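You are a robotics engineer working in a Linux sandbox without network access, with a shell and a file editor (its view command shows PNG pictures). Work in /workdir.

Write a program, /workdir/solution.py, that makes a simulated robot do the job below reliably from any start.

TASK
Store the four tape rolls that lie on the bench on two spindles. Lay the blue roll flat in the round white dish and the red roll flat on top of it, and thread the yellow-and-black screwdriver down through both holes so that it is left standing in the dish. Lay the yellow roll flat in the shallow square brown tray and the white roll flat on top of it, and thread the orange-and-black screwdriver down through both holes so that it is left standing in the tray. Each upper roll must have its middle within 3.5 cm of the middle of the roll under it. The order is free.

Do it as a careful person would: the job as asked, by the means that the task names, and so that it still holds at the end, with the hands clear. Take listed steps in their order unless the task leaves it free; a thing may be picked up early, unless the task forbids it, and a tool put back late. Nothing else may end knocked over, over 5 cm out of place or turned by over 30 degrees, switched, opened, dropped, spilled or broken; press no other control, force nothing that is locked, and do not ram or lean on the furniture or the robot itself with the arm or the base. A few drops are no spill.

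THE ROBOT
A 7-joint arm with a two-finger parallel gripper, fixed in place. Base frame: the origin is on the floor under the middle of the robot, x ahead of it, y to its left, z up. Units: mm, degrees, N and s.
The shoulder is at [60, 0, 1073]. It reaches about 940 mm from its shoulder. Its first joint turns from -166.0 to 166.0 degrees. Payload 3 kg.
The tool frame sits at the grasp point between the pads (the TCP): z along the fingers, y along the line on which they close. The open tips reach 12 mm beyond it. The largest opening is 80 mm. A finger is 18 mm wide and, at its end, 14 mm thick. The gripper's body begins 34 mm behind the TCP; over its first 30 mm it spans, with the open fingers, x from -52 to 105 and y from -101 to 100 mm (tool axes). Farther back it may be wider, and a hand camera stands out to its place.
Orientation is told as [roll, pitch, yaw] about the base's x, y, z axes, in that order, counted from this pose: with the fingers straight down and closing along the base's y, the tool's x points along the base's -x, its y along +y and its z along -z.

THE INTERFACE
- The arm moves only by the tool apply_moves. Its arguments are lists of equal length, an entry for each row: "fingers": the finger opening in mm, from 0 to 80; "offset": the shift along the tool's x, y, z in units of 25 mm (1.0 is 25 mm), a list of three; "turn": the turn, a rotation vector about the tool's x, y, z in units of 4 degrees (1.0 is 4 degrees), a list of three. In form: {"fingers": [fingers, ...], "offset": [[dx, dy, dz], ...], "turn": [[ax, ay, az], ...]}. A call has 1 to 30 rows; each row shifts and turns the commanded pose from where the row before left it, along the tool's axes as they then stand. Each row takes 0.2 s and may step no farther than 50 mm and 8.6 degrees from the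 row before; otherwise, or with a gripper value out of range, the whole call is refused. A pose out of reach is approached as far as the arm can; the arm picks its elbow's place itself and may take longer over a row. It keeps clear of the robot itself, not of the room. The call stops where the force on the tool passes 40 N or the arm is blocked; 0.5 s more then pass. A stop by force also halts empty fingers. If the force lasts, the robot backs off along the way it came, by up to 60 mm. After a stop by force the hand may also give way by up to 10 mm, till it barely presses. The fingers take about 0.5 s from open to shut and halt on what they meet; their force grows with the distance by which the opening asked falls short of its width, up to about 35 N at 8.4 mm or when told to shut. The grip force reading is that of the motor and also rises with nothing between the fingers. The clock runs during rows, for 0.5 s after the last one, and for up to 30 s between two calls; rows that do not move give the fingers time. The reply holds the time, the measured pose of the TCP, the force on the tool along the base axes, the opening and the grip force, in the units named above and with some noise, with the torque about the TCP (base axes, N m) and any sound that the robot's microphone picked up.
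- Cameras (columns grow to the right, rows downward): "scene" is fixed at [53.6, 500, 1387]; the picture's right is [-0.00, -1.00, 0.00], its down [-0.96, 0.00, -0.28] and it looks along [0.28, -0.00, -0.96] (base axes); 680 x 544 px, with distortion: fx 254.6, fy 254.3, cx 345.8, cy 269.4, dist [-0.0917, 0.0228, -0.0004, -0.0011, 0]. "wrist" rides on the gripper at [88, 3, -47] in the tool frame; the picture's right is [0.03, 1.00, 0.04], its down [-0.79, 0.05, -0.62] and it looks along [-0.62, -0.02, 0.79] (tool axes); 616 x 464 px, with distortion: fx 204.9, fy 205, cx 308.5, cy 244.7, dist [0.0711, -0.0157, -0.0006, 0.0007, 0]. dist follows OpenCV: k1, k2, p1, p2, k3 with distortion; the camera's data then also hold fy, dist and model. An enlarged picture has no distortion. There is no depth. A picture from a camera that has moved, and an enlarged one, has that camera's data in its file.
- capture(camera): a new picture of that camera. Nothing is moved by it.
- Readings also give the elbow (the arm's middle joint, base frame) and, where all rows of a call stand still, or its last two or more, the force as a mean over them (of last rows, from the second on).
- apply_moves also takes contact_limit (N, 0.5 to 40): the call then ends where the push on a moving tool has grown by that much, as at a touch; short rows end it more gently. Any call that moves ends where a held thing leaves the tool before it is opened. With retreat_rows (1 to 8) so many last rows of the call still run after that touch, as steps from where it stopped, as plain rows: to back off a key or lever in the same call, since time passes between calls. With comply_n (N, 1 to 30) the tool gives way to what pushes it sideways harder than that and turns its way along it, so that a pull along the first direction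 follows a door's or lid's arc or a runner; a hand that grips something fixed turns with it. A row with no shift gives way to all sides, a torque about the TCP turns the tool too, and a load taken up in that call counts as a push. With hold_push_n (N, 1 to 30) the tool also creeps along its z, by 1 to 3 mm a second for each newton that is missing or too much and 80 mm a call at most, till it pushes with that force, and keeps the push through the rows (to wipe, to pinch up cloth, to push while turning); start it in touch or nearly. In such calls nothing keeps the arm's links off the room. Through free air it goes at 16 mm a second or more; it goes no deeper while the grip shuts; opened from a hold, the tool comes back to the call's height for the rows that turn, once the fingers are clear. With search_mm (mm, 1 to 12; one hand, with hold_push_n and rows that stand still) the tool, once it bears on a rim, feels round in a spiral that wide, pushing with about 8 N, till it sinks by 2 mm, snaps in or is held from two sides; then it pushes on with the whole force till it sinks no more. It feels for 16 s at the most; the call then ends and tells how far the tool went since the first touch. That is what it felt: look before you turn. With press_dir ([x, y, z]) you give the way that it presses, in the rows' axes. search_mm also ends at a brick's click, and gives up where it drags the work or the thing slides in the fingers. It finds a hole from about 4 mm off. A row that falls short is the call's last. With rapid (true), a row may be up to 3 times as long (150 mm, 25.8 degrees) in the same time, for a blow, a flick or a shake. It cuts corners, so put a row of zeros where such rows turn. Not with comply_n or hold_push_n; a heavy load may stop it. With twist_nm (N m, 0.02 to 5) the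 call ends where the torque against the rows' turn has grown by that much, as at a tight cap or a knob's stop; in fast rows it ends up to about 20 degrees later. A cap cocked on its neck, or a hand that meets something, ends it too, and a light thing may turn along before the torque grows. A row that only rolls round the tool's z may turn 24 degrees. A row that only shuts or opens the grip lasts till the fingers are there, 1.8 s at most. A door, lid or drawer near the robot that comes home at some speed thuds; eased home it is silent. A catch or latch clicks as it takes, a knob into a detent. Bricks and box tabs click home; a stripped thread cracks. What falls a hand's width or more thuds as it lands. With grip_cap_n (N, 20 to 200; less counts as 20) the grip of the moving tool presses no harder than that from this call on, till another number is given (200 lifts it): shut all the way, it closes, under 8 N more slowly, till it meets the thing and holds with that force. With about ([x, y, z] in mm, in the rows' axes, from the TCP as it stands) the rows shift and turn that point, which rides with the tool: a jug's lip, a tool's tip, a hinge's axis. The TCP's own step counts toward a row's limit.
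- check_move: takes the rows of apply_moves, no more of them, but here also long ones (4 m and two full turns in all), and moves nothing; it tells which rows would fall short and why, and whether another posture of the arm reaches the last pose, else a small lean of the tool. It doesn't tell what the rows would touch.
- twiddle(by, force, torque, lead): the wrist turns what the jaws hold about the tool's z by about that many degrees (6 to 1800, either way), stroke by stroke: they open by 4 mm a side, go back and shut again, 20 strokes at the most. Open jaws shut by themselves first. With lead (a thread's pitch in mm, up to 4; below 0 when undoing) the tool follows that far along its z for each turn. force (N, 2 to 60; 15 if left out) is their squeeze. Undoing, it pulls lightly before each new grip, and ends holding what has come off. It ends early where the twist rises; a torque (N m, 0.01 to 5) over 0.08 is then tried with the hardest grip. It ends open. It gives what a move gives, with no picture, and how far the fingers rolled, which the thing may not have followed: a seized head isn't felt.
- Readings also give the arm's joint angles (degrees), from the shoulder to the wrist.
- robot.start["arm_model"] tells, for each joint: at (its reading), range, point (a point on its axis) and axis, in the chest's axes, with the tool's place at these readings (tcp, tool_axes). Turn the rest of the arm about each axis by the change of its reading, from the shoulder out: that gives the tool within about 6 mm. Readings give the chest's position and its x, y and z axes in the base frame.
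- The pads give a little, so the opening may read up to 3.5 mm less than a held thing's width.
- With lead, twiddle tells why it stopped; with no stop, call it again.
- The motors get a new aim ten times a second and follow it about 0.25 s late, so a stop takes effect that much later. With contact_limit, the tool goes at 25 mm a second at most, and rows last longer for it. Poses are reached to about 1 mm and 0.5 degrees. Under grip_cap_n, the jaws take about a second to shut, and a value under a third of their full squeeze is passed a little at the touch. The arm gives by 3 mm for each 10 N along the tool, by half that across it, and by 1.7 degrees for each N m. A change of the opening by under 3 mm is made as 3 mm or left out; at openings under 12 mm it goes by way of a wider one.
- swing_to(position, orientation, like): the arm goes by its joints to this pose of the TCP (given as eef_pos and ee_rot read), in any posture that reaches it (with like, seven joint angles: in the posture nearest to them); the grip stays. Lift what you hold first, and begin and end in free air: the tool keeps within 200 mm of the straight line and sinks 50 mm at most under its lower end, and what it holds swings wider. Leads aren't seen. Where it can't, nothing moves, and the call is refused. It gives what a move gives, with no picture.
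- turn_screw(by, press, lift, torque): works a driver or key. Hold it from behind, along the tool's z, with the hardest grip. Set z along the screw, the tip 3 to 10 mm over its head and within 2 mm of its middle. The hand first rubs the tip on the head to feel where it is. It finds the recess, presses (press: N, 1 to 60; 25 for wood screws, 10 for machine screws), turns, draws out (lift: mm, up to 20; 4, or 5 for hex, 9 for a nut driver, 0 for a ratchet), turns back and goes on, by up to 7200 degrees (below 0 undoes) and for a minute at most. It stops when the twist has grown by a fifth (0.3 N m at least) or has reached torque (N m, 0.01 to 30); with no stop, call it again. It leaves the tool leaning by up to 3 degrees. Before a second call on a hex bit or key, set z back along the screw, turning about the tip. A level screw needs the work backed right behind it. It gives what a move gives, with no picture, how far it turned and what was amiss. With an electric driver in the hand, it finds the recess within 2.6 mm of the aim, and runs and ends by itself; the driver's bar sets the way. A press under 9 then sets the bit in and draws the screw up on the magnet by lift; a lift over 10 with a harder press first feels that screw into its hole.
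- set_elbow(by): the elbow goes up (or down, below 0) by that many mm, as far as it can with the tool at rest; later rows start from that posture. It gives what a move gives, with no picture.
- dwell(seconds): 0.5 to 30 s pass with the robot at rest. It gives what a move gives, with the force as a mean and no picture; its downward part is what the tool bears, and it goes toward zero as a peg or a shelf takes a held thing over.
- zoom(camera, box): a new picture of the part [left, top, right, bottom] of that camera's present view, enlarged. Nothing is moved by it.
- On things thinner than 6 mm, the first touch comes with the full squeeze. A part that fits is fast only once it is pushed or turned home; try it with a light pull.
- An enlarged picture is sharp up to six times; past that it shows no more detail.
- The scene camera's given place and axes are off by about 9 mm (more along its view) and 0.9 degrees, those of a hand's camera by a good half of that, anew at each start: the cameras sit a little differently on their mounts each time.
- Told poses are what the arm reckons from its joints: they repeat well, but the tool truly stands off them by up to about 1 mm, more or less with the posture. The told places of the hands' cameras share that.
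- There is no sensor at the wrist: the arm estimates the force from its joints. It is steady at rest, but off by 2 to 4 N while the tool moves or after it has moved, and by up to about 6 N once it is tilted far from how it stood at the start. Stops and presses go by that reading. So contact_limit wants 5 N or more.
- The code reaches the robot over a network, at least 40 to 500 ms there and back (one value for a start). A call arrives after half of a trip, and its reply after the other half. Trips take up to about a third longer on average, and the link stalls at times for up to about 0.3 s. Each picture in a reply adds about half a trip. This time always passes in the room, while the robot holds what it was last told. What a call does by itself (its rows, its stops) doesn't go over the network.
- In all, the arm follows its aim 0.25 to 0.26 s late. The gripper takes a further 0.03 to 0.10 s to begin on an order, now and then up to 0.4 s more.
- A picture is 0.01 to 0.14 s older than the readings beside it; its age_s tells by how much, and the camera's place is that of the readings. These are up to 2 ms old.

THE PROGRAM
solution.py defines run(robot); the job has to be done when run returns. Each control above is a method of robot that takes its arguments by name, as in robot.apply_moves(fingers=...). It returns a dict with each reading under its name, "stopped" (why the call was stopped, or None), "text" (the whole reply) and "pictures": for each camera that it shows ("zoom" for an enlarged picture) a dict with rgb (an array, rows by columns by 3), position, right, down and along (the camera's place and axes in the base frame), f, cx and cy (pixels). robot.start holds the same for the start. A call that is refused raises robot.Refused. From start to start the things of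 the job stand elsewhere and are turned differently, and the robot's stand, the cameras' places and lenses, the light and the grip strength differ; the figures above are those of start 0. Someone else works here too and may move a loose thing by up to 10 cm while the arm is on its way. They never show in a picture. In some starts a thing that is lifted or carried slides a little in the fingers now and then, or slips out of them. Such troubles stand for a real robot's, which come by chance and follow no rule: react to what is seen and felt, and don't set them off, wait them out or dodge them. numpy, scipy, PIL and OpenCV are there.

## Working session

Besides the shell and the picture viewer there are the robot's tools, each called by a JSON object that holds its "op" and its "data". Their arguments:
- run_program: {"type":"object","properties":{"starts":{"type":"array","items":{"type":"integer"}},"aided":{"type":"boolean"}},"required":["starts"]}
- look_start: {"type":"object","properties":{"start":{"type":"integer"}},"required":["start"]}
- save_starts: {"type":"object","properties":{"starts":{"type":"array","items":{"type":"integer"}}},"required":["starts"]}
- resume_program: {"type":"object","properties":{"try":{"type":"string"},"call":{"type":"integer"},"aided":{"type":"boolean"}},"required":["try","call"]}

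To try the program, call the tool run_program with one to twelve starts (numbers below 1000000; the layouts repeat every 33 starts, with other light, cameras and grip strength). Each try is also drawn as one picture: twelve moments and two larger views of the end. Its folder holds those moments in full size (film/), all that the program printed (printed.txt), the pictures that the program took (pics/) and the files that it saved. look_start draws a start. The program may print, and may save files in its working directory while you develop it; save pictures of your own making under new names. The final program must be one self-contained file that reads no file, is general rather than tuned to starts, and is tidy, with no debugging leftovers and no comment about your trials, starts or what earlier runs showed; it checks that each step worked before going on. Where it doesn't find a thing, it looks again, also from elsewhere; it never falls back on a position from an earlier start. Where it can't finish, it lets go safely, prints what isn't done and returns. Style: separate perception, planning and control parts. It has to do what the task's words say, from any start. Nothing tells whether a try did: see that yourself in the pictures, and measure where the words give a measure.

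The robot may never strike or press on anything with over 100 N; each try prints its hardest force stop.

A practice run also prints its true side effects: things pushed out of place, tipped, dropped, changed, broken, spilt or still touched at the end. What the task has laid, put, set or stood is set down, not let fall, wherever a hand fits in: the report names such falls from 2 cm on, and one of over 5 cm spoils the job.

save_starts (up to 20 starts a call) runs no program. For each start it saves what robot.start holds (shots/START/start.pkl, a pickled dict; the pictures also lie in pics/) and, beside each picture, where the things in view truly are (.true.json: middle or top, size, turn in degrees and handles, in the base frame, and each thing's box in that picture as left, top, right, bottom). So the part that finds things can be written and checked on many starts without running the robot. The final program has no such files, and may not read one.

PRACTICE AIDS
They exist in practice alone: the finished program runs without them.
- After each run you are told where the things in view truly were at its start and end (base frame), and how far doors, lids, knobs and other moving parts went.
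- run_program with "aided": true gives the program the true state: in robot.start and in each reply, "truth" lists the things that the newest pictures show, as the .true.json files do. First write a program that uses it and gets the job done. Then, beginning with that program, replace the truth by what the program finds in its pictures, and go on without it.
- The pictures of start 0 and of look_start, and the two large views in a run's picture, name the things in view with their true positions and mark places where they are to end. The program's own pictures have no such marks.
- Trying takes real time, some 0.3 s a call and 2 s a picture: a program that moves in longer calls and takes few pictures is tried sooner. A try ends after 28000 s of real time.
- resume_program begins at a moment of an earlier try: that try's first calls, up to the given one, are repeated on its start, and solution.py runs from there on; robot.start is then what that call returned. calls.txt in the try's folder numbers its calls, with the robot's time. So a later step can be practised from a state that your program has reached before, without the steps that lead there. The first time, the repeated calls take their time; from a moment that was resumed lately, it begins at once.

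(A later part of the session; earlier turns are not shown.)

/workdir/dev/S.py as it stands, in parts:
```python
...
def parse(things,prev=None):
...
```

{"op": "run_program", "data": {"starts": [260,261,262,263,264,265,266,267,268,269,270,271]}}

```text
start 260: the program ran to its end; ended at 333 s after 183 calls; force stops 1, the hardest at 48 N; side effects: none; picture: runs/062_start260/film.png
truly, at the start (base frame, mm): parcel tape roll middle [662.0, 242.0, 848.0], turned -154.0 degrees; trinket dish middle [605.0, 427.0, 836.0], turned -69.0 degrees; parcel tape roll middle [838.0, 179.0, 848.0], turned -60.0 degrees; flat screwdriver middle [268.0, 762.0, 839.0], turned 137.0 degrees; trinket dish top [605.0, 427.0, 832.0], turned -69.0 degrees; parcel tape roll middle [281.0, 559.0, 848.0], turned -150.0 degrees; brown tray top [448.0, 525.0, 827.0], turned 47.0 degrees; parcel tape roll middle [820.0, 395.0, 848.0], turned 36.0 degrees; cross screwdriver middle [112.0, 790.0, 839.0], turned 127.0 degrees
truly, at the end (base frame, mm): parcel tape roll middle [605.0, 429.0, 872.0], turned 99.0 degrees; trinket dish middle [604.0, 427.0, 836.0], turned -69.0 degrees; parcel tape roll middle [607.0, 429.0, 920.0], turned -53.0 degrees; flat screwdriver middle [627.0, 428.0, 939.0], turned -179.0 degrees; parcel tape roll middle [449.0, 525.0, 852.0], turned -147.0 degrees; brown tray top [448.0, 525.0, 827.0], turned 47.0 degrees; parcel tape roll middle [453.0, 523.0, 900.0], turned 37.0 degrees; cross screwdriver middle [478.0, 508.0, 930.0], turned 150.0 degrees; tray middle [448.0, 525.0, 839.0], turned 47.0 degrees
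truly, parts that move: order carton front flap turns from 0 (shut) to 170 (open) degrees: 115.7 at the start, 115.7 to 115.7 on the way, 115.7 at the end; order carton right flap turns from 0 (shut) to 170 (open) degrees: 151.1 at the start, 151.1 to 151.1 on the way, 151.1 at the end; order carton left flap turns from 0 (shut) to 170 (open) degrees: 165.5 at the start, 165.5 to 165.5 on the way, 165.5 at the end; barcode scanner power switch turns from -10 (shut) to 10 (open) degrees: -10 at the start, -10 to -10 on the way, -10 at the end; postal scale tare button slides from 0 (shut) to 3 (open) mm: -0 at the start, -0 to -0 on the way, -0 at the end; postal scale power switch turns from -10 (shut) to 10 (open) degrees: -10 at the start, -10 to -10 on the way, -10 at the end; order carton back flap turns from 0 (shut) to 170 (open) degrees: 157.6 at the start, 157.6 to 157.6 on the way, 157.6 at the end
Setback: the yellow roll has caught on something.
Setback: the yellow roll has slipped out of the fingers.
Setback: the red roll has slipped out of the fingers.
Both spindles are complete.

start 261: the program ran to its end; ended at 396 s after 187 calls; force stops 0; side effects: none; picture: runs/062_start261/film.png
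truly, at the start (base frame, mm): parcel tape roll middle [605.0, 266.0, 851.0], turned -39.0 degrees; trinket dish middle [670.0, 399.0, 839.0], turned 44.0 degrees; parcel tape roll middle [760.0, 151.0, 851.0], turned 100.0 degrees; flat screwdriver middle [372.0, 679.0, 843.0], turned -46.0 degrees; trinket dish top [670.0, 399.0, 835.0], turned 44.0 degrees; parcel tape roll middle [307.0, 563.0, 851.0], turned 122.0 degrees; brown tray top [456.0, 488.0, 831.0], turned -143.0 degrees; parcel tape roll middle [793.0, 347.0, 851.0], turned -150.0 degrees; cross screwdriver middle [204.0, 745.0, 843.0], turned -127.0 degrees; tray middle [456.0, 488.0, 842.0], turned -143.0 degrees; order carton front flap middle [766.0, 457.0, 976.0], turned to 146.5 degrees (shut 0.0, open 170.0); earphones box middle [607.0, 576.0, 845.0], turned -71.0 degrees
truly, at the end (base frame, mm): parcel tape roll middle [669.0, 399.0, 875.0], turned -157.0 degrees; trinket dish middle [669.0, 400.0, 839.0], turned 44.0 degrees; parcel tape roll middle [669.0, 399.0, 923.0], turned 141.0 degrees; flat screwdriver middle [651.0, 384.0, 940.0], turned 51.0 degrees; parcel tape roll middle [456.0, 489.0, 855.0], turned 111.0 degrees; brown tray top [456.0, 488.0, 831.0], turned -143.0 degrees; parcel tape roll middle [461.0, 489.0, 903.0], turned -106.0 degrees; cross screwdriver middle [490.0, 489.0, 934.0], turned 180.0 degrees; order carton front flap middle [766.0, 457.0, 976.0], turned to 146.5 degrees (shut 0.0, open 170.0)
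truly, parts that move: order carton front flap turns from 0 (shut) to 170 (open) degrees: 146.5 at the start, 146.5 to 146.5 on the way, 146.5 at the end; postal scale tare button slides from 0 (shut) to 3 (open) mm: -0 at the start, -0 to -0 on the way, -0 at the end; postal scale power switch turns from -10 (shut) to 10 (open) degrees: -10 at the start, -10 to -10 on the way, -10 at the end; barcode scanner power switch turns from -10 (shut) to 10 (open) degrees: -10 at the start, -10 to -10 on the way, -10 at the end; order carton left flap turns from 0 (shut) to 170 (open) degrees: 125.8 at the start, 125.8 to 125.8 on the way, 125.8 at the end; order carton right flap turns from 0 (shut) to 170 (open) degrees: 151.6 at the start, 151.6 to 151.6 on the way, 151.6 at the end; order carton back flap turns from 0 (shut) to 170 (open) degrees: 120 at the start, 120 to 120 on the way, 120 at the end
Both spindles are complete.

start 262: the program ran to its end; ended at 310 s after 159 calls; force stops 0; side effects: none; picture: runs/062_start262/film.png
truly, at the start (base frame, mm): parcel tape roll middle [665.0, 238.0, 835.0], turned -148.0 degrees; trinket dish middle [649.0, 397.0, 823.0], turned -145.0 degrees; parcel tape roll middle [868.0, 74.0, 835.0], turned -25.0 degrees; flat screwdriver middle [265.0, 663.0, 826.0], turned -143.0 degrees; trinket dish top [649.0, 397.0, 819.0], turned -145.0 degrees; parcel tape roll middle [317.0, 559.0, 835.0], turned -71.0 degrees; brown tray top [504.0, 485.0, 814.0], turned -142.0 degrees; parcel tape roll middle [771.0, 315.0, 835.0], turned 157.0 degrees; cross screwdriver middle [168.0, 810.0, 826.0], turned 43.0 degrees
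truly, at the end (base frame, mm): parcel tape roll middle [648.0, 398.0, 859.0], turned -142.0 degrees; trinket dish middle [648.0, 397.0, 823.0], turned -145.0 degrees; parcel tape roll middle [652.0, 396.0, 907.0], turned -29.0 degrees; flat screwdriver middle [669.0, 387.0, 926.0], turned 152.0 degrees; parcel tape roll middle [505.0, 483.0, 839.0], turned -80.0 degrees; parcel tape roll middle [508.0, 482.0, 887.0], turned 157.0 degrees; cross screwdriver middle [538.0, 470.0, 917.0], turned 166.0 degrees; tray middle [503.0, 485.0, 826.0], turned -142.0 degrees
truly, parts that move: order carton front flap turns from 0 (shut) to 170 (open) degrees: 118.3 at the start, 118.3 to 118.3 on the way, 118.3 at the end; order carton right flap turns from 0 (shut) to 170 (open) degrees: 166.5 at the start, 166.5 to 166.5 on the way, 166.5 at the end; order carton left flap turns from 0 (shut) to 170 (open) degrees: 168.7 at the start, 168.7 to 168.7 on the way, 168.7 at the end; barcode scanner power switch turns from -10 (shut) to 10 (open) degrees: -10 at the start, -10 to -10 on the way, -10 at the end; postal scale tare button slides from 0 (shut) to 3 (open) mm: -0 at the start, -0 to -0 on the way, -0 at the end; postal scale power switch turns from -10 (shut) to 10 (open) degrees: -10 at the start, -10 to -10 on the way, -10 at the end
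Both spindles are complete.

start 263: the program ran to its end; ended at 367 s after 167 calls; force stops 0; side effects: none; picture: runs/062_start263/film.png
truly, at the start (base frame, mm): parcel tape roll middle [591.0, 280.0, 848.0], turned -114.0 degrees; trinket dish middle [595.0, 467.0, 836.0], turned 119.0 degrees; parcel tape roll middle [792.0, 155.0, 848.0], turned 180.0 degrees; flat screwdriver middle [188.0, 704.0, 839.0], turned -149.0 degrees; trinket dish top [595.0, 467.0, 832.0], turned 119.0 degrees; parcel tape roll middle [285.0, 576.0, 848.0], turned -89.0 degrees; brown tray top [446.0, 521.0, 827.0], turned -124.0 degrees; parcel tape roll middle [744.0, 374.0, 848.0], turned -85.0 degrees; cross screwdriver middle [118.0, 789.0, 839.0], turned -119.0 degrees; tray middle [446.0, 521.0, 839.0], turned -124.0 degrees; bike lamp box middle [435.0, 717.0, 846.0], turned -44.0 degrees; postal scale tare button middle [356.0, 807.0, 853.0], slid to -0.0 (shut 0.0, open 3.0)
truly, at the end (base frame, mm): parcel tape roll middle [594.0, 468.0, 872.0], turned -97.0 degrees; trinket dish middle [595.0, 467.0, 836.0], turned 119.0 degrees; parcel tape roll middle [595.0, 464.0, 920.0], turned -95.0 degrees; flat screwdriver middle [596.0, 444.0, 938.0], turned 107.0 degrees; parcel tape roll middle [445.0, 522.0, 852.0], turned -108.0 degrees; brown tray top [446.0, 521.0, 827.0], turned -124.0 degrees; parcel tape roll middle [448.0, 521.0, 900.0], turned -83.0 degrees; cross screwdriver middle [474.0, 504.0, 930.0], turned 154.0 degrees; tray middle [446.0, 521.0, 839.0], turned -124.0 degrees
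truly, parts that move: postal scale tare button slides from 0 (shut) to 3 (open) mm: -0 at the start, -0 to -0 on the way, -0 at the end; order carton front flap turns from 0 (shut) to 170 (open) degrees: 140.9 at the start, 140.9 to 140.9 on the way, 140.9 at the end; order carton right flap turns from 0 (shut) to 170 (open) degrees: 163.3 at the start, 163.3 to 163.3 on the way, 163.3 at the end; barcode scanner power switch turns from -10 (shut) to 10 (open) degrees: -10 at the start, -10 to -10 on the way, -10 at the end; postal scale power switch turns from -10 (shut) to 10 (open) degrees: -10 at the start, -10 to -10 on the way, -10 at the end; order carton back flap turns from 0 (shut) to 170 (open) degrees: 153.1 at the start, 153.1 to 153.1 on the way, 153.1 at the end
Both spindles are complete.

start 264: the program ran to its end; ended at 303 s after 157 calls; force stops 0; side effects: none; picture: runs/062_start264/film.png
truly, at the start (base frame, mm): parcel tape roll middle [657.0, 205.0, 837.0], turned -139.0 degrees; trinket dish middle [648.0, 344.0, 825.0], turned -151.0 degrees; parcel tape roll middle [842.0, 63.0, 837.0], turned 28.0 degrees; flat screwdriver middle [296.0, 651.0, 829.0], turned -139.0 degrees; trinket dish top [648.0, 344.0, 821.0], turned -151.0 degrees; parcel tape roll middle [309.0, 526.0, 837.0], turned 120.0 degrees; brown tray top [524.0, 477.0, 817.0], turned -48.0 degrees; parcel tape roll middle [813.0, 248.0, 837.0], turned 150.0 degrees; cross screwdriver middle [161.0, 750.0, 829.0], turned -176.0 degrees
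truly, at the end (base frame, mm): parcel tape roll middle [647.0, 345.0, 861.0], turned -104.0 degrees; trinket dish middle [648.0, 344.0, 825.0], turned -151.0 degrees; parcel tape roll middle [649.0, 344.0, 909.0], turned 47.0 degrees; flat screwdriver middle [667.0, 337.0, 928.0], turned 162.0 degrees; parcel tape roll middle [523.0, 477.0, 841.0], turned 151.0 degrees; brown tray top [524.0, 477.0, 817.0], turned -48.0 degrees; parcel tape roll middle [527.0, 474.0, 889.0], turned 151.0 degrees; cross screwdriver middle [551.0, 455.0, 920.0], turned 142.0 degrees; tray middle [524.0, 477.0, 828.0], turned -48.0 degrees
truly, parts that move: order carton front flap turns from 0 (shut) to 170 (open) degrees: 113.1 at the start, 113.1 to 113.1 on the way, 113.1 at the end; order carton left flap turns from 0 (shut) to 170 (open) degrees: 154.3 at the start, 154.3 to 154.3 on the way, 154.3 at the end; order carton right flap turns from 0 (shut) to 170 (open) degrees: 135.9 at the start, 135.9 to 135.9 on the way, 135.9 at the end; barcode scanner power switch turns from -10 (shut) to 10 (open) degrees: -10 at the start, -10 to -10 on the way, -10 at the end; postal scale tare button slides from 0 (shut) to 3 (open) mm: -0 at the start, -0 to -0 on the way, -0 at the end; postal scale power switch turns from -10 (shut) to 10 (open) degrees: -10 at the start, -10 to -10 on the way, -10 at the end
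Both spindles are complete.

start 265: the program ran to its end; ended at 377 s after 173 calls; force stops 0; side effects: none; picture: runs/062_start265/film.png
truly, at the start (base frame, mm): parcel tape roll middle [669.0, 240.0, 849.0], turned -143.0 degrees; trinket dish middle [630.0, 433.0, 837.0], turned 130.0 degrees; parcel tape roll middle [803.0, 127.0, 849.0], turned -20.0 degrees; flat screwdriver middle [263.0, 667.0, 840.0], turned -120.0 degrees; trinket dish top [630.0, 433.0, 833.0], turned 130.0 degrees; parcel tape roll middle [338.0, 600.0, 849.0], turned -162.0 degrees; brown tray top [485.0, 495.0, 828.0], turned -136.0 degrees; parcel tape roll middle [829.0, 368.0, 849.0], turned 136.0 degrees; cross screwdriver middle [189.0, 834.0, 840.0], turned 107.0 degrees
truly, at the end (base frame, mm): parcel tape roll middle [630.0, 433.0, 873.0], turned 95.0 degrees; trinket dish middle [630.0, 433.0, 837.0], turned 130.0 degrees; parcel tape roll middle [631.0, 433.0, 921.0], turned -20.0 degrees; flat screwdriver middle [650.0, 427.0, 939.0], turned 166.0 degrees; parcel tape roll middle [485.0, 495.0, 853.0], turned 143.0 degrees; parcel tape roll middle [489.0, 492.0, 901.0], turned 141.0 degrees; cross screwdriver middle [513.0, 472.0, 931.0], turned 147.0 degrees; tray middle [485.0, 495.0, 840.0], turned -136.0 degrees
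truly, parts that move: order carton front flap turns from 0 (shut) to 170 (open) degrees: 142.9 at the start, 142.9 to 142.9 on the way, 142.9 at the end; order carton right flap turns from 0 (shut) to 170 (open) degrees: 115.7 at the start, 115.7 to 115.7 on the way, 115.7 at the end; order carton left flap turns from 0 (shut) to 170 (open) degrees: 125.5 at the start, 125.5 to 125.5 on the way, 125.5 at the end; barcode scanner power switch turns from -10 (shut) to 10 (open) degrees: -10 at the start, -10 to -10 on the way, -10 at the end; postal scale tare button slides from 0 (shut) to 3 (open) mm: -0 at the start, -0 to -0 on the way, -0 at the end; postal scale power switch turns from -10 (shut) to 10 (open) degrees: -10 at the start, -10 to -10 on the way, -10 at the end; label printer print button slides from 0 (shut) to 3 (open) mm: -0 at the start, -0 to -0 on the way, -0 at the end
Setback: the red roll has slipped out of the fingers.
Both spindles are complete.

start 266: the program ran to its end; ended at 453 s after 204 calls; force stops 0; side effects: none; picture: runs/062_start266/film.png
truly, at the start (base frame, mm): parcel tape roll middle [608.0, 259.0, 841.0], turned 35.0 degrees; trinket dish middle [640.0, 454.0, 829.0], turned 82.0 degrees; parcel tape roll middle [791.0, 117.0, 841.0], turned -127.0 degrees; flat screwdriver middle [261.0, 716.0, 833.0], turned -137.0 degrees; trinket dish top [640.0, 454.0, 825.0], turned 82.0 degrees; parcel tape roll middle [347.0, 619.0, 841.0], turned 112.0 degrees; brown tray top [491.0, 539.0, 821.0], turned -124.0 degrees; parcel tape roll middle [773.0, 365.0, 841.0], turned 123.0 degrees; cross screwdriver middle [186.0, 891.0, 833.0], turned 146.0 degrees; tray middle [491.0, 539.0, 832.0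], turned -124.0 degrees
truly, at the end (base frame, mm): parcel tape roll middle [637.0, 453.0, 865.0], turned 18.0 degrees; trinket dish middle [641.0, 454.0, 829.0], turned 82.0 degrees; parcel tape roll middle [637.0, 451.0, 913.0], turned 178.0 degrees; flat screwdriver middle [638.0, 429.0, 931.0], turned 110.0 degrees; parcel tape roll middle [491.0, 539.0, 845.0], turned 5.0 degrees; brown tray top [491.0, 539.0, 821.0], turned -124.0 degrees; parcel tape roll middle [494.0, 539.0, 893.0], turned 121.0 degrees; cross screwdriver middle [519.0, 523.0, 924.0], turned 150.0 degrees; order carton front flap middle [760.0, 468.0, 969.0], turned to 140.4 degrees (shut 0.0, open 170.0)
truly, parts that move: order carton front flap turns from 0 (shut) to 170 (open) degrees: 140.4 at the start, 140.4 to 140.4 on the way, 140.4 at the end; order carton left flap turns from 0 (shut) to 170 (open) degrees: 165 at the start, 165 to 165 on the way, 165 at the end; order carton right flap turns from 0 (shut) to 170 (open) degrees: 152.8 at the start, 152.8 to 152.8 on the way, 152.8 at the end; postal scale tare button slides from 0 (shut) to 3 (open) mm: -0 at the start, -0 to -0 on the way, -0 at the end; postal scale power switch turns from -10 (shut) to 10 (open) degrees: -10 at the start, -10 to -10 on the way, -10 at the end; barcode scanner power switch turns from -10 (shut) to 10 (open) degrees: -10 at the start, -10 to -10 on the way, -10 at the end; order carton back flap turns from 0 (shut) to 170 (open) degrees: 143.3 at the start, 143.3 to 143.3 on the way, 143.3 at the end
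Setback: the yellow roll has slipped out of the fingers.
Both spindles are complete.

start 267: the program ran to its end; ended at 354 s after 172 calls; force stops 0; side effects: none; picture: runs/062_start267/film.png
truly, at the start (base frame, mm): parcel tape roll middle [504.0, 228.0, 850.0], turned 149.0 degrees; trinket dish middle [588.0, 409.0, 838.0], turned -60.0 degrees; parcel tape roll middle [701.0, 78.0, 850.0], turned 93.0 degrees; flat screwdriver middle [204.0, 633.0, 842.0], turned -151.0 degrees; trinket dish top [588.0, 409.0, 834.0], turned -60.0 degrees; parcel tape roll middle [249.0, 499.0, 850.0], turned 123.0 degrees; brown tray top [424.0, 468.0, 830.0], turned -125.0 degrees; parcel tape roll middle [795.0, 311.0, 850.0], turned -38.0 degrees; cross screwdriver middle [126.0, 742.0, 842.0], turned 114.0 degrees; tray middle [424.0, 468.0, 841.0], turned -125.0 degrees; bike lamp box middle [419.0, 664.0, 849.0], turned -92.0 degrees; earphones box middle [595.0, 591.0, 844.0], turned -39.0 degrees
truly, at the end (base frame, mm): parcel tape roll middle [587.0, 410.0, 874.0], turned -126.0 degrees; trinket dish middle [589.0, 409.0, 838.0], turned -60.0 degrees; parcel tape roll middle [586.0, 410.0, 922.0], turned 134.0 degrees; flat screwdriver middle [605.0, 413.0, 941.0], turned -168.0 degrees; parcel tape roll middle [423.0, 470.0, 854.0], turned 137.0 degrees; parcel tape roll middle [425.0, 468.0, 902.0], turned -34.0 degrees; cross screwdriver middle [448.0, 447.0, 933.0], turned 140.0 degrees; tray middle [424.0, 468.0, 841.0], turned -125.0 degrees; order carton front flap middle [829.0, 428.0, 990.0], turned to 115.3 degrees (shut 0.0, open 170.0)
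truly, parts that move: order carton front flap turns from 0 (shut) to 170 (open) degrees: 115.3 at the start, 115.3 to 115.3 on the way, 115.3 at the end; order carton left flap turns from 0 (shut) to 170 (open) degrees: 129.2 at the start, 129.2 to 129.2 on the way, 129.2 at the end; barcode scanner power switch turns from -10 (shut) to 10 (open) degrees: -10 at the start, -10 to -10 on the way, -10 at the end; postal scale tare button slides from 0 (shut) to 3 (open) mm: -0 at the start, -0 to -0 on the way, -0 at the end; order carton back flap turns from 0 (shut) to 170 (open) degrees: 158.1 at the start, 158.1 to 158.1 on the way, 158.1 at the end; order carton right flap turns from 0 (shut) to 170 (open) degrees: 127.6 at the start, 127.6 to 127.6 on the way, 127.6 at the end; postal scale power switch turns from -10 (shut) to 10 (open) degrees: -10 at the start, -10 to -10 on the way, -10 at the end
Setback: the orange screwdriver has slipped out of the fingers.
Both spindles are complete.

start 268: the program ran to its end; ended at 326 s after 176 calls; force stops 0; side effects: none; picture: runs/062_start268/film.png
truly, at the start (base frame, mm): parcel tape roll middle [655.0, 232.0, 851.0], turned -118.0 degrees; trinket dish middle [647.0, 408.0, 839.0], turned -131.0 degrees; parcel tape roll middle [851.0, 90.0, 851.0], turned 19.0 degrees; flat screwdriver middle [277.0, 711.0, 842.0], turned -130.0 degrees; trinket dish top [647.0, 408.0, 835.0], turned -131.0 degrees; parcel tape roll middle [345.0, 574.0, 851.0], turned -39.0 degrees; brown tray top [502.0, 515.0, 830.0], turned -135.0 degrees; parcel tape roll middle [796.0, 286.0, 851.0], turned 30.0 degrees; cross screwdriver middle [205.0, 868.0, 842.0], turned 173.0 degrees
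truly, at the end (base frame, mm): parcel tape roll middle [646.0, 408.0, 875.0], turned -93.0 degrees; trinket dish middle [647.0, 408.0, 839.0], turned -131.0 degrees; parcel tape roll middle [647.0, 407.0, 923.0], turned 57.0 degrees; flat screwdriver middle [666.0, 410.0, 942.0], turned -173.0 degrees; parcel tape roll middle [503.0, 515.0, 855.0], turned -66.0 degrees; parcel tape roll middle [506.0, 513.0, 903.0], turned 36.0 degrees; cross screwdriver middle [529.0, 494.0, 933.0], turned 141.0 degrees; tray middle [502.0, 515.0, 842.0], turned -135.0 degrees
truly, parts that move: order carton front flap turns from 0 (shut) to 170 (open) degrees: 169 at the start, 169 to 169 on the way, 169 at the end; order carton right flap turns from 0 (shut) to 170 (open) degrees: 123.9 at the start, 123.9 to 123.9 on the way, 123.9 at the end; order carton left flap turns from 0 (shut) to 170 (open) degrees: 152.1 at the start, 152.1 to 152.1 on the way, 152.1 at the end; postal scale tare button slides from 0 (shut) to 3 (open) mm: -0 at the start, -0 to -0 on the way, -0 at the end; postal scale power switch turns from -10 (shut) to 10 (open) degrees: -10 at the start, -10 to -10 on the way, -10 at the end; barcode scanner power switch turns from -10 (shut) to 10 (open) degrees: -10 at the start, -10 to -10 on the way, -10 at the end
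Both spindles are complete.

start 269: the program ran to its end; ended at 309 s after 163 calls; force stops 0; side effects: none; picture: runs/062_start269/film.png
truly, at the start (base frame, mm): parcel tape roll middle [593.0, -352.0, 845.0], turned 157.0 degrees; trinket dish middle [750.0, -215.0, 833.0], turned -7.0 degrees; parcel tape roll middle [567.0, -528.0, 845.0], turned -172.0 degrees; flat screwdriver middle [722.0, 237.0, 837.0], turned 169.0 degrees; trinket dish top [750.0, -215.0, 829.0], turned -7.0 degrees; parcel tape roll middle [650.0, 123.0, 845.0], turned 67.0 degrees; brown tray top [727.0, -58.0, 825.0], turned 170.0 degrees; parcel tape roll middle [780.0, -380.0, 845.0], turned -163.0 degrees; cross screwdriver middle [727.0, 359.0, 837.0], turned -44.0 degrees
truly, at the end (base frame, mm): parcel tape roll middle [749.0, -215.0, 869.0], turned -165.0 degrees; trinket dish middle [750.0, -215.0, 833.0], turned -7.0 degrees; parcel tape roll middle [751.0, -217.0, 917.0], turned -152.0 degrees; flat screwdriver middle [752.0, -235.0, 936.0], turned 102.0 degrees; parcel tape roll middle [728.0, -58.0, 849.0], turned 52.0 degrees; parcel tape roll middle [731.0, -56.0, 897.0], turned -161.0 degrees; cross screwdriver middle [745.0, -27.0, 928.0], turned -116.0 degrees; tray middle [727.0, -58.0, 836.0], turned 170.0 degrees
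truly, parts that move: order carton front flap turns from 0 (shut) to 170 (open) degrees: 126.9 at the start, 126.9 to 126.9 on the way, 126.9 at the end; order carton right flap turns from 0 (shut) to 170 (open) degrees: 119 at the start, 119 to 119 on the way, 119 at the end; barcode scanner power switch turns from -10 (shut) to 10 (open) degrees: -10 at the start, -10 to -10 on the way, -10 at the end; order carton left flap turns from 0 (shut) to 170 (open) degrees: 124.4 at the start, 124.4 to 124.4 on the way, 124.4 at the end; postal scale tare button slides from 0 (shut) to 3 (open) mm: -0 at the start, -0 to -0 on the way, -0 at the end; postal scale power switch turns from -10 (shut) to 10 (open) degrees: -10 at the start, -10 to -10 on the way, -10 at the end; order carton back flap turns from 0 (shut) to 170 (open) degrees: 145.7 at the start, 145.7 to 145.7 on the way, 145.7 at the end
Both spindles are complete.

start 270: the program ran to its end; ended at 334 s after 180 calls; force stops 0; side effects: none; picture: runs/062_start270/film.png
truly, at the start (base frame, mm): parcel tape roll middle [572.0, 202.0, 837.0], turned -175.0 degrees; trinket dish middle [520.0, 346.0, 825.0], turned 123.0 degrees; parcel tape roll middle [734.0, 92.0, 837.0], turned 49.0 degrees; flat screwdriver middle [177.0, 638.0, 829.0], turned -139.0 degrees; trinket dish top [520.0, 346.0, 821.0], turned 123.0 degrees; parcel tape roll middle [269.0, 569.0, 837.0], turned -116.0 degrees; brown tray top [398.0, 477.0, 817.0], turned -133.0 degrees; parcel tape roll middle [709.0, 289.0, 837.0], turned -74.0 degrees; cross screwdriver middle [145.0, 822.0, 829.0], turned 128.0 degrees; tray middle [398.0, 477.0, 828.0], turned -133.0 degrees; earphones box middle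 [535.0, 558.0, 831.0], turned -26.0 degrees; order carton front flap middle [734.0, 517.0, 955.0], turned to 158.0 degrees (shut 0.0, open 170.0); bike lamp box middle [434.0, 662.0, 836.0], turned -40.0 degrees
truly, at the end (base frame, mm): parcel tape roll middle [520.0, 347.0, 861.0], turned -160.0 degrees; trinket dish middle [520.0, 346.0, 825.0], turned 123.0 degrees; parcel tape roll middle [523.0, 346.0, 909.0], turned 62.0 degrees; flat screwdriver middle [541.0, 342.0, 928.0], turned 172.0 degrees; parcel tape roll middle [398.0, 478.0, 841.0], turned -115.0 degrees; parcel tape roll middle [401.0, 477.0, 889.0], turned -73.0 degrees; cross screwdriver middle [430.0, 467.0, 920.0], turned 162.0 degrees; order carton front flap middle [734.0, 517.0, 955.0], turned to 158.0 degrees (shut 0.0, open 170.0)
truly, parts that move: order carton front flap turns from 0 (shut) to 170 (open) degrees: 158 at the start, 158 to 158 on the way, 158 at the end; postal scale tare button slides from 0 (shut) to 3 (open) mm: -0 at the start, -0 to -0 on the way, -0 at the end; order carton right flap turns from 0 (shut) to 170 (open) degrees: 157.9 at the start, 157.9 to 157.9 on the way, 157.9 at the end; order carton left flap turns from 0 (shut) to 170 (open) degrees: 132.6 at the start, 132.6 to 132.6 on the way, 132.6 at the end; postal scale power switch turns from -10 (shut) to 10 (open) degrees: -10 at the start, -10 to -10 on the way, -10 at the end; barcode scanner power switch turns from -10 (shut) to 10 (open) degrees: -10 at the start, -10 to -10 on the way, -10 at the end; label printer print button slides from 0 (shut) to 3 (open) mm: -0 at the start, -0 to -0 on the way, -0 at the end
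Setback: the orange screwdriver has slipped out of the fingers.
Setback: the orange screwdriver has slipped out of the fingers.
Both spindles are complete.

start 271: the program ran to its end; ended at 444 s after 187 calls; force stops 0; side effects: none; picture: runs/062_start271/film.png
truly, at the start (base frame, mm): parcel tape roll middle [636.0, 263.0, 842.0], turned -147.0 degrees; trinket dish middle [671.0, 455.0, 830.0], turned 164.0 degrees; parcel tape roll middle [828.0, 143.0, 842.0], turned 117.0 degrees; flat screwdriver middle [255.0, 728.0, 833.0], turned -155.0 degrees; trinket dish top [671.0, 455.0, 826.0], turned 164.0 degrees; parcel tape roll middle [315.0, 627.0, 842.0], turned -129.0 degrees; brown tray top [479.0, 564.0, 821.0], turned -128.0 degrees; parcel tape roll middle [794.0, 393.0, 842.0], turned 63.0 degrees; cross screwdriver middle [140.0, 887.0, 833.0], turned 141.0 degrees
truly, at the end (base frame, mm): parcel tape roll middle [669.0, 454.0, 866.0], turned -78.0 degrees; trinket dish middle [671.0, 455.0, 830.0], turned 163.0 degrees; parcel tape roll middle [667.0, 449.0, 914.0], turned 96.0 degrees; flat screwdriver middle [663.0, 429.0, 931.0], turned 89.0 degrees; parcel tape roll middle [479.0, 564.0, 846.0], turned 157.0 degrees; parcel tape roll middle [482.0, 560.0, 894.0], turned 66.0 degrees; cross screwdriver middle [505.0, 542.0, 924.0], turned 141.0 degrees
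truly, parts that move: order carton left flap turns from 0 (shut) to 170 (open) degrees: 159.9 at the start, 159.9 to 159.9 on the way, 159.9 at the end; order carton front flap turns from 0 (shut) to 170 (open) degrees: 151.9 at the start, 151.9 to 151.9 on the way, 151.9 at the end; barcode scanner power switch turns from -10 (shut) to 10 (open) degrees: -10 at the start, -10 to -10 on the way, -10 at the end; postal scale tare button slides from 0 (shut) to 3 (open) mm: -0 at the start, -0 to -0 on the way, -0 at the end; postal scale power switch turns from -10 (shut) to 10 (open) degrees: -10 at the start, -10 to -10 on the way, -10 at the end; order carton right flap turns from 0 (shut) to 170 (open) degrees: 132.2 at the start, 132.2 to 132.2 on the way, 132.2 at the end; order carton back flap turns from 0 (shut) to 170 (open) degrees: 144.1 at the start, 144.1 to 144.1 on the way, 144.1 at the end
Both spindles are complete.
```

```bash
cd /workdir; ls runs/062_start260; sed -n 56,84p runs/062_start260/calls.txt | cut -c1-150 | tr '\n' ';'; cat > /tmp/v.py <<'E'
import glob,cv2,numpy as np
R='/workdir/runs/062_start260'
calls=[l.split() for l in open(R+'/calls.txt') if l[0].isdigit()]
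caps=[int(c[0]) for c in calls if c[-1]=='capture']
files=[f for f in sorted(glob.glob(R+'/pics/*.png')) if '/000_' not in f]
sel=[(c,f) for c,f in zip(caps,files) if c>58][:8]
T=[]
for c,f in sel:
    im=cv2.resize(cv2.imread(f),(380,286)); cv2.putText(im,'%d %s'%(c,f[-13:-10]),(3,16),0,.55,(0,255,0),2); T.append(im)
cv2.imwrite('/workdir/view/s.png',np.vstack([np.hstack(T[i:i+4]) for i in (0,4)]))
E
dev/py /tmp/v.py
```

```text
calls.txt
film
film.png
pics
printed.txt
solution.py
56 90.1 s apply_moves;57 91.5 s apply_moves;58 93.1 s apply_moves;59 93.2 s capture;60 96.4 s apply_moves;61 96.5 s capture;62 99.6 s apply_moves;63 99.7 s capture;64 102.9 s apply_moves;65 104.3 s apply_moves;66 106.3 s apply_moves;67 107.4 s dwell;68 110.2 s apply_moves;69 112.4 s apply_moves;70 112.5 s capture;71 114.8 s apply_moves;72 115.7 s set_elbow;73 116.9 s swing_to;74 118.7 s apply_moves;75 118.8 s capture;76 121.9 s apply_moves;77 122.0 s capture;78 125.2 s apply_moves;79 126.6 s apply_moves;80 130.8 s apply_moves;81 130.9 s capture;82 133.1 s apply_moves;83 133.2 s capture;84 135.1 s apply_moves;
```

View /workdir/view/s.png

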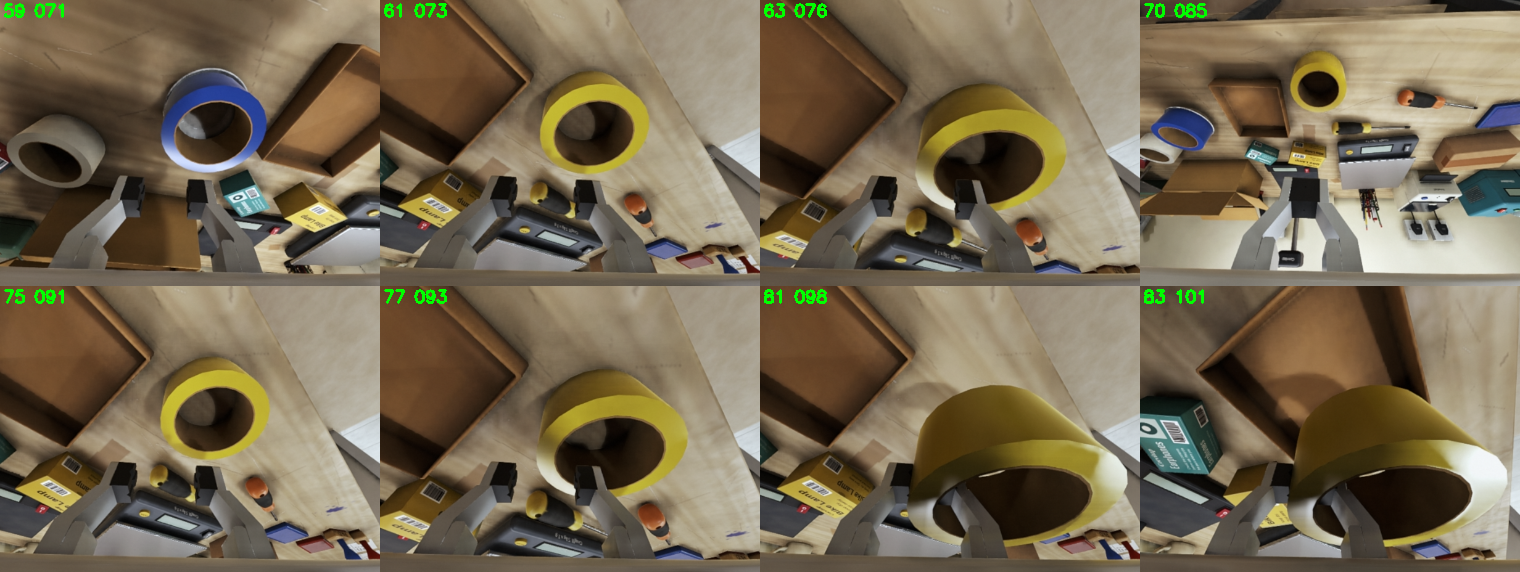

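```bash
cd /workdir; cat > solution.py <<'E'
def run(robot):
    print(robot.start["text"][:700])
    print([t for t in robot.start.get("truth",[]) if "roll" in t["name"]])
    robot.capture(camera="wrist")
E
```

```text
(no output)
```

{"op": "resume_program", "data": {"try": "062_start260", "call": 66, "aided": true}}

```text
start 260: the program ran to its end; ended at 106 s after 1 calls; force stops 1, the hardest at 48 N; side effects: tape x23 is still touched; picture: runs/063_start260/film.png
truly, at the start (base frame, mm): parcel tape roll middle [662.0, 242.0, 848.0], turned -154.0 degrees; trinket dish middle [605.0, 427.0, 836.0], turned -69.0 degrees; parcel tape roll middle [838.0, 179.0, 848.0], turned -60.0 degrees; flat screwdriver middle [268.0, 762.0, 839.0], turned 137.0 degrees; trinket dish top [605.0, 427.0, 832.0], turned -69.0 degrees; parcel tape roll middle [281.0, 559.0, 848.0], turned -150.0 degrees; brown tray top [448.0, 525.0, 827.0], turned 47.0 degrees; parcel tape roll middle [820.0, 395.0, 848.0], turned 36.0 degrees; cross screwdriver middle [112.0, 790.0, 839.0], turned 127.0 degrees
truly, at the end (base frame, mm): parcel tape roll middle [605.0, 429.0, 872.0], turned 99.0 degrees; trinket dish middle [604.0, 428.0, 836.0], turned -70.0 degrees; parcel tape roll middle [838.0, 179.0, 848.0], turned -60.0 degrees; flat screwdriver middle [268.0, 762.0, 839.0], turned 137.0 degrees; trinket dish top [604.0, 428.0, 832.0], turned -70.0 degrees; parcel tape roll middle [281.0, 566.0, 848.0], turned -159.0 degrees; brown tray top [448.0, 525.0, 827.0], turned 47.0 degrees; parcel tape roll middle [820.0, 395.0, 848.0], turned 36.0 degrees; cross screwdriver middle [112.0, 790.0, 839.0], turned 127.0 degrees; tray middle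 [448.0, 525.0, 839.0], turned 47.0 degrees; bike lamp box middle [483.0, 731.0, 846.0], turned -59.0 degrees; postal scale tare button middle [363.0, 796.0, 853.0], slid to -0.0 (shut 0.0, open 3.0); earphones box middle [595.0, 631.0, 841.0], turned -81.0 degrees; barcode scanner power switch middle [559.0, 803.0, 847.0], turned to -10.0 degrees (shut -10.0, open 10.0); postal scale power switch middle [224.0, 885.0, 855.0], turned to -10.0 degrees (shut -10.0, open 10.0); postal scale middle [364.0, 945.0, 847.0], turned -33.0 degrees
truly, parts that move: order carton front flap turns from 0 (shut) to 170 (open) degrees: 115.7 at the start, 115.7 to 115.7 on the way, 115.7 at the end; order carton right flap turns from 0 (shut) to 170 (open) degrees: 151.1 at the start, 151.1 to 151.1 on the way, 151.1 at the end; order carton left flap turns from 0 (shut) to 170 (open) degrees: 165.5 at the start, 165.5 to 165.5 on the way, 165.5 at the end; barcode scanner power switch turns from -10 (shut) to 10 (open) degrees: -10 at the start, -10 to -10 on the way, -10 at the end; postal scale tare button slides from 0 (shut) to 3 (open) mm: -0 at the start, -0 to -0 on the way, -0 at the end; postal scale power switch turns from -10 (shut) to 10 (open) degrees: -10 at the start, -10 to -10 on the way, -10 at the end
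time: 106.3
eef_pos: [325.2, 559.0, 884.4]
ee_rot: [0.0, -0.3, 89.9]
wrist_force: [-0.4, -0.4, 1.0]
wrist_torque: [0.09, 0.24, -0.05]
width: 13.3
grasp_force: 0.1
joint angles: [74.9, 26.2, -10.8, 112.2, 7.4, 41.9, -30.1]
elbow: [130.0, 201.0, 1321.0]
joints allow a turn about the tool's z of: [180.0, -220.0]
chest position: [0.1, -0.0, 1073.2]
chest axes: [[1.0, 0.0, 0.0], [0.0, 1.0, 0.0001], [0.0, -0.0001, 1.0]]
stops so far: 1, the hardest at 48 N
stopped in row 7: the force on the tool passed its limit at 48 N (the readings are from after the stop); the commanded pose is now the measured one
[{'name': 'parcel tape roll', 'centre': [605.0, 429.0, 872.0], 'size': [104.0, 104.0, 48.0], 'yaw': 99.0, 'tilt': 0, 'foot_top_z': [848.0, 896.0]}, {'name': 'parcel tape roll', 'centre': [838.0, 179.0, 848.0], 'size': [104.0, 104.0, 48.0], 'yaw': -60.0, 'tilt': 0, 'foot_top_z': [824.0, 872.0]}, {'name': 'parcel tape roll', 'centre': [281.0, 566.0, 848.0], 'size': [104.0, 104.0, 48.0], 'yaw': -159.0, 'tilt': 0, 'foot_top_z': [824.0, 872.0]}, {'name': 'parcel tape roll', 'centre': [820.0, 395.0, 848.0], 'size': [104.0, 104.0, 48.0], 'yaw': 36.0, 'tilt': 0, 'foot_top_z': [824.0, 872.0]}]
```

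```bash
cd /workdir && cp /tmp/solution_062.py solution.py; ls runs/063_start260/pics
```

```text
082_wrist.json
082_wrist.png
```

```bash
cd /workdir && cmp solution.py /tmp/solution_062.py; python - <<'E'
import ast,re,collections
s=open('solution.py').read(); t=ast.parse(s); c=collections.Counter(re.findall(r'\w+',s))
names=[n.name for n in ast.walk(t) if isinstance(n,(ast.FunctionDef,ast.ClassDef))]+[x.id for n in t.body if isinstance(n,ast.Assign) for g in n.targets for x in ast.walk(g) if isinstance(x,ast.Name)]+[a.asname or a.name for n in t.body if isinstance(n,(ast.Import,ast.ImportFrom)) for a in n.names]
print('unused:',[n for n in names if c[n]<2 and not n.startswith('__')])
E
grep -n -i 'truth\|pickle\|open(\|debug\|trial\|start [0-9]\|todo\|imwrite' solution.py; grep -n 'print(' solution.py | cut -c1-130
```

```text
unused: []
1792:            print(f"Setback: {slip}.")
1795:            print(f"Setback: {slide}.")
1797:            print(f"Setback: {setback}.")
2034:        print(f"The job cannot go on: {error}.")
2036:    print("Not in place: " + ", ".join(missing) + "." if missing else "Both spindles are complete.")
```

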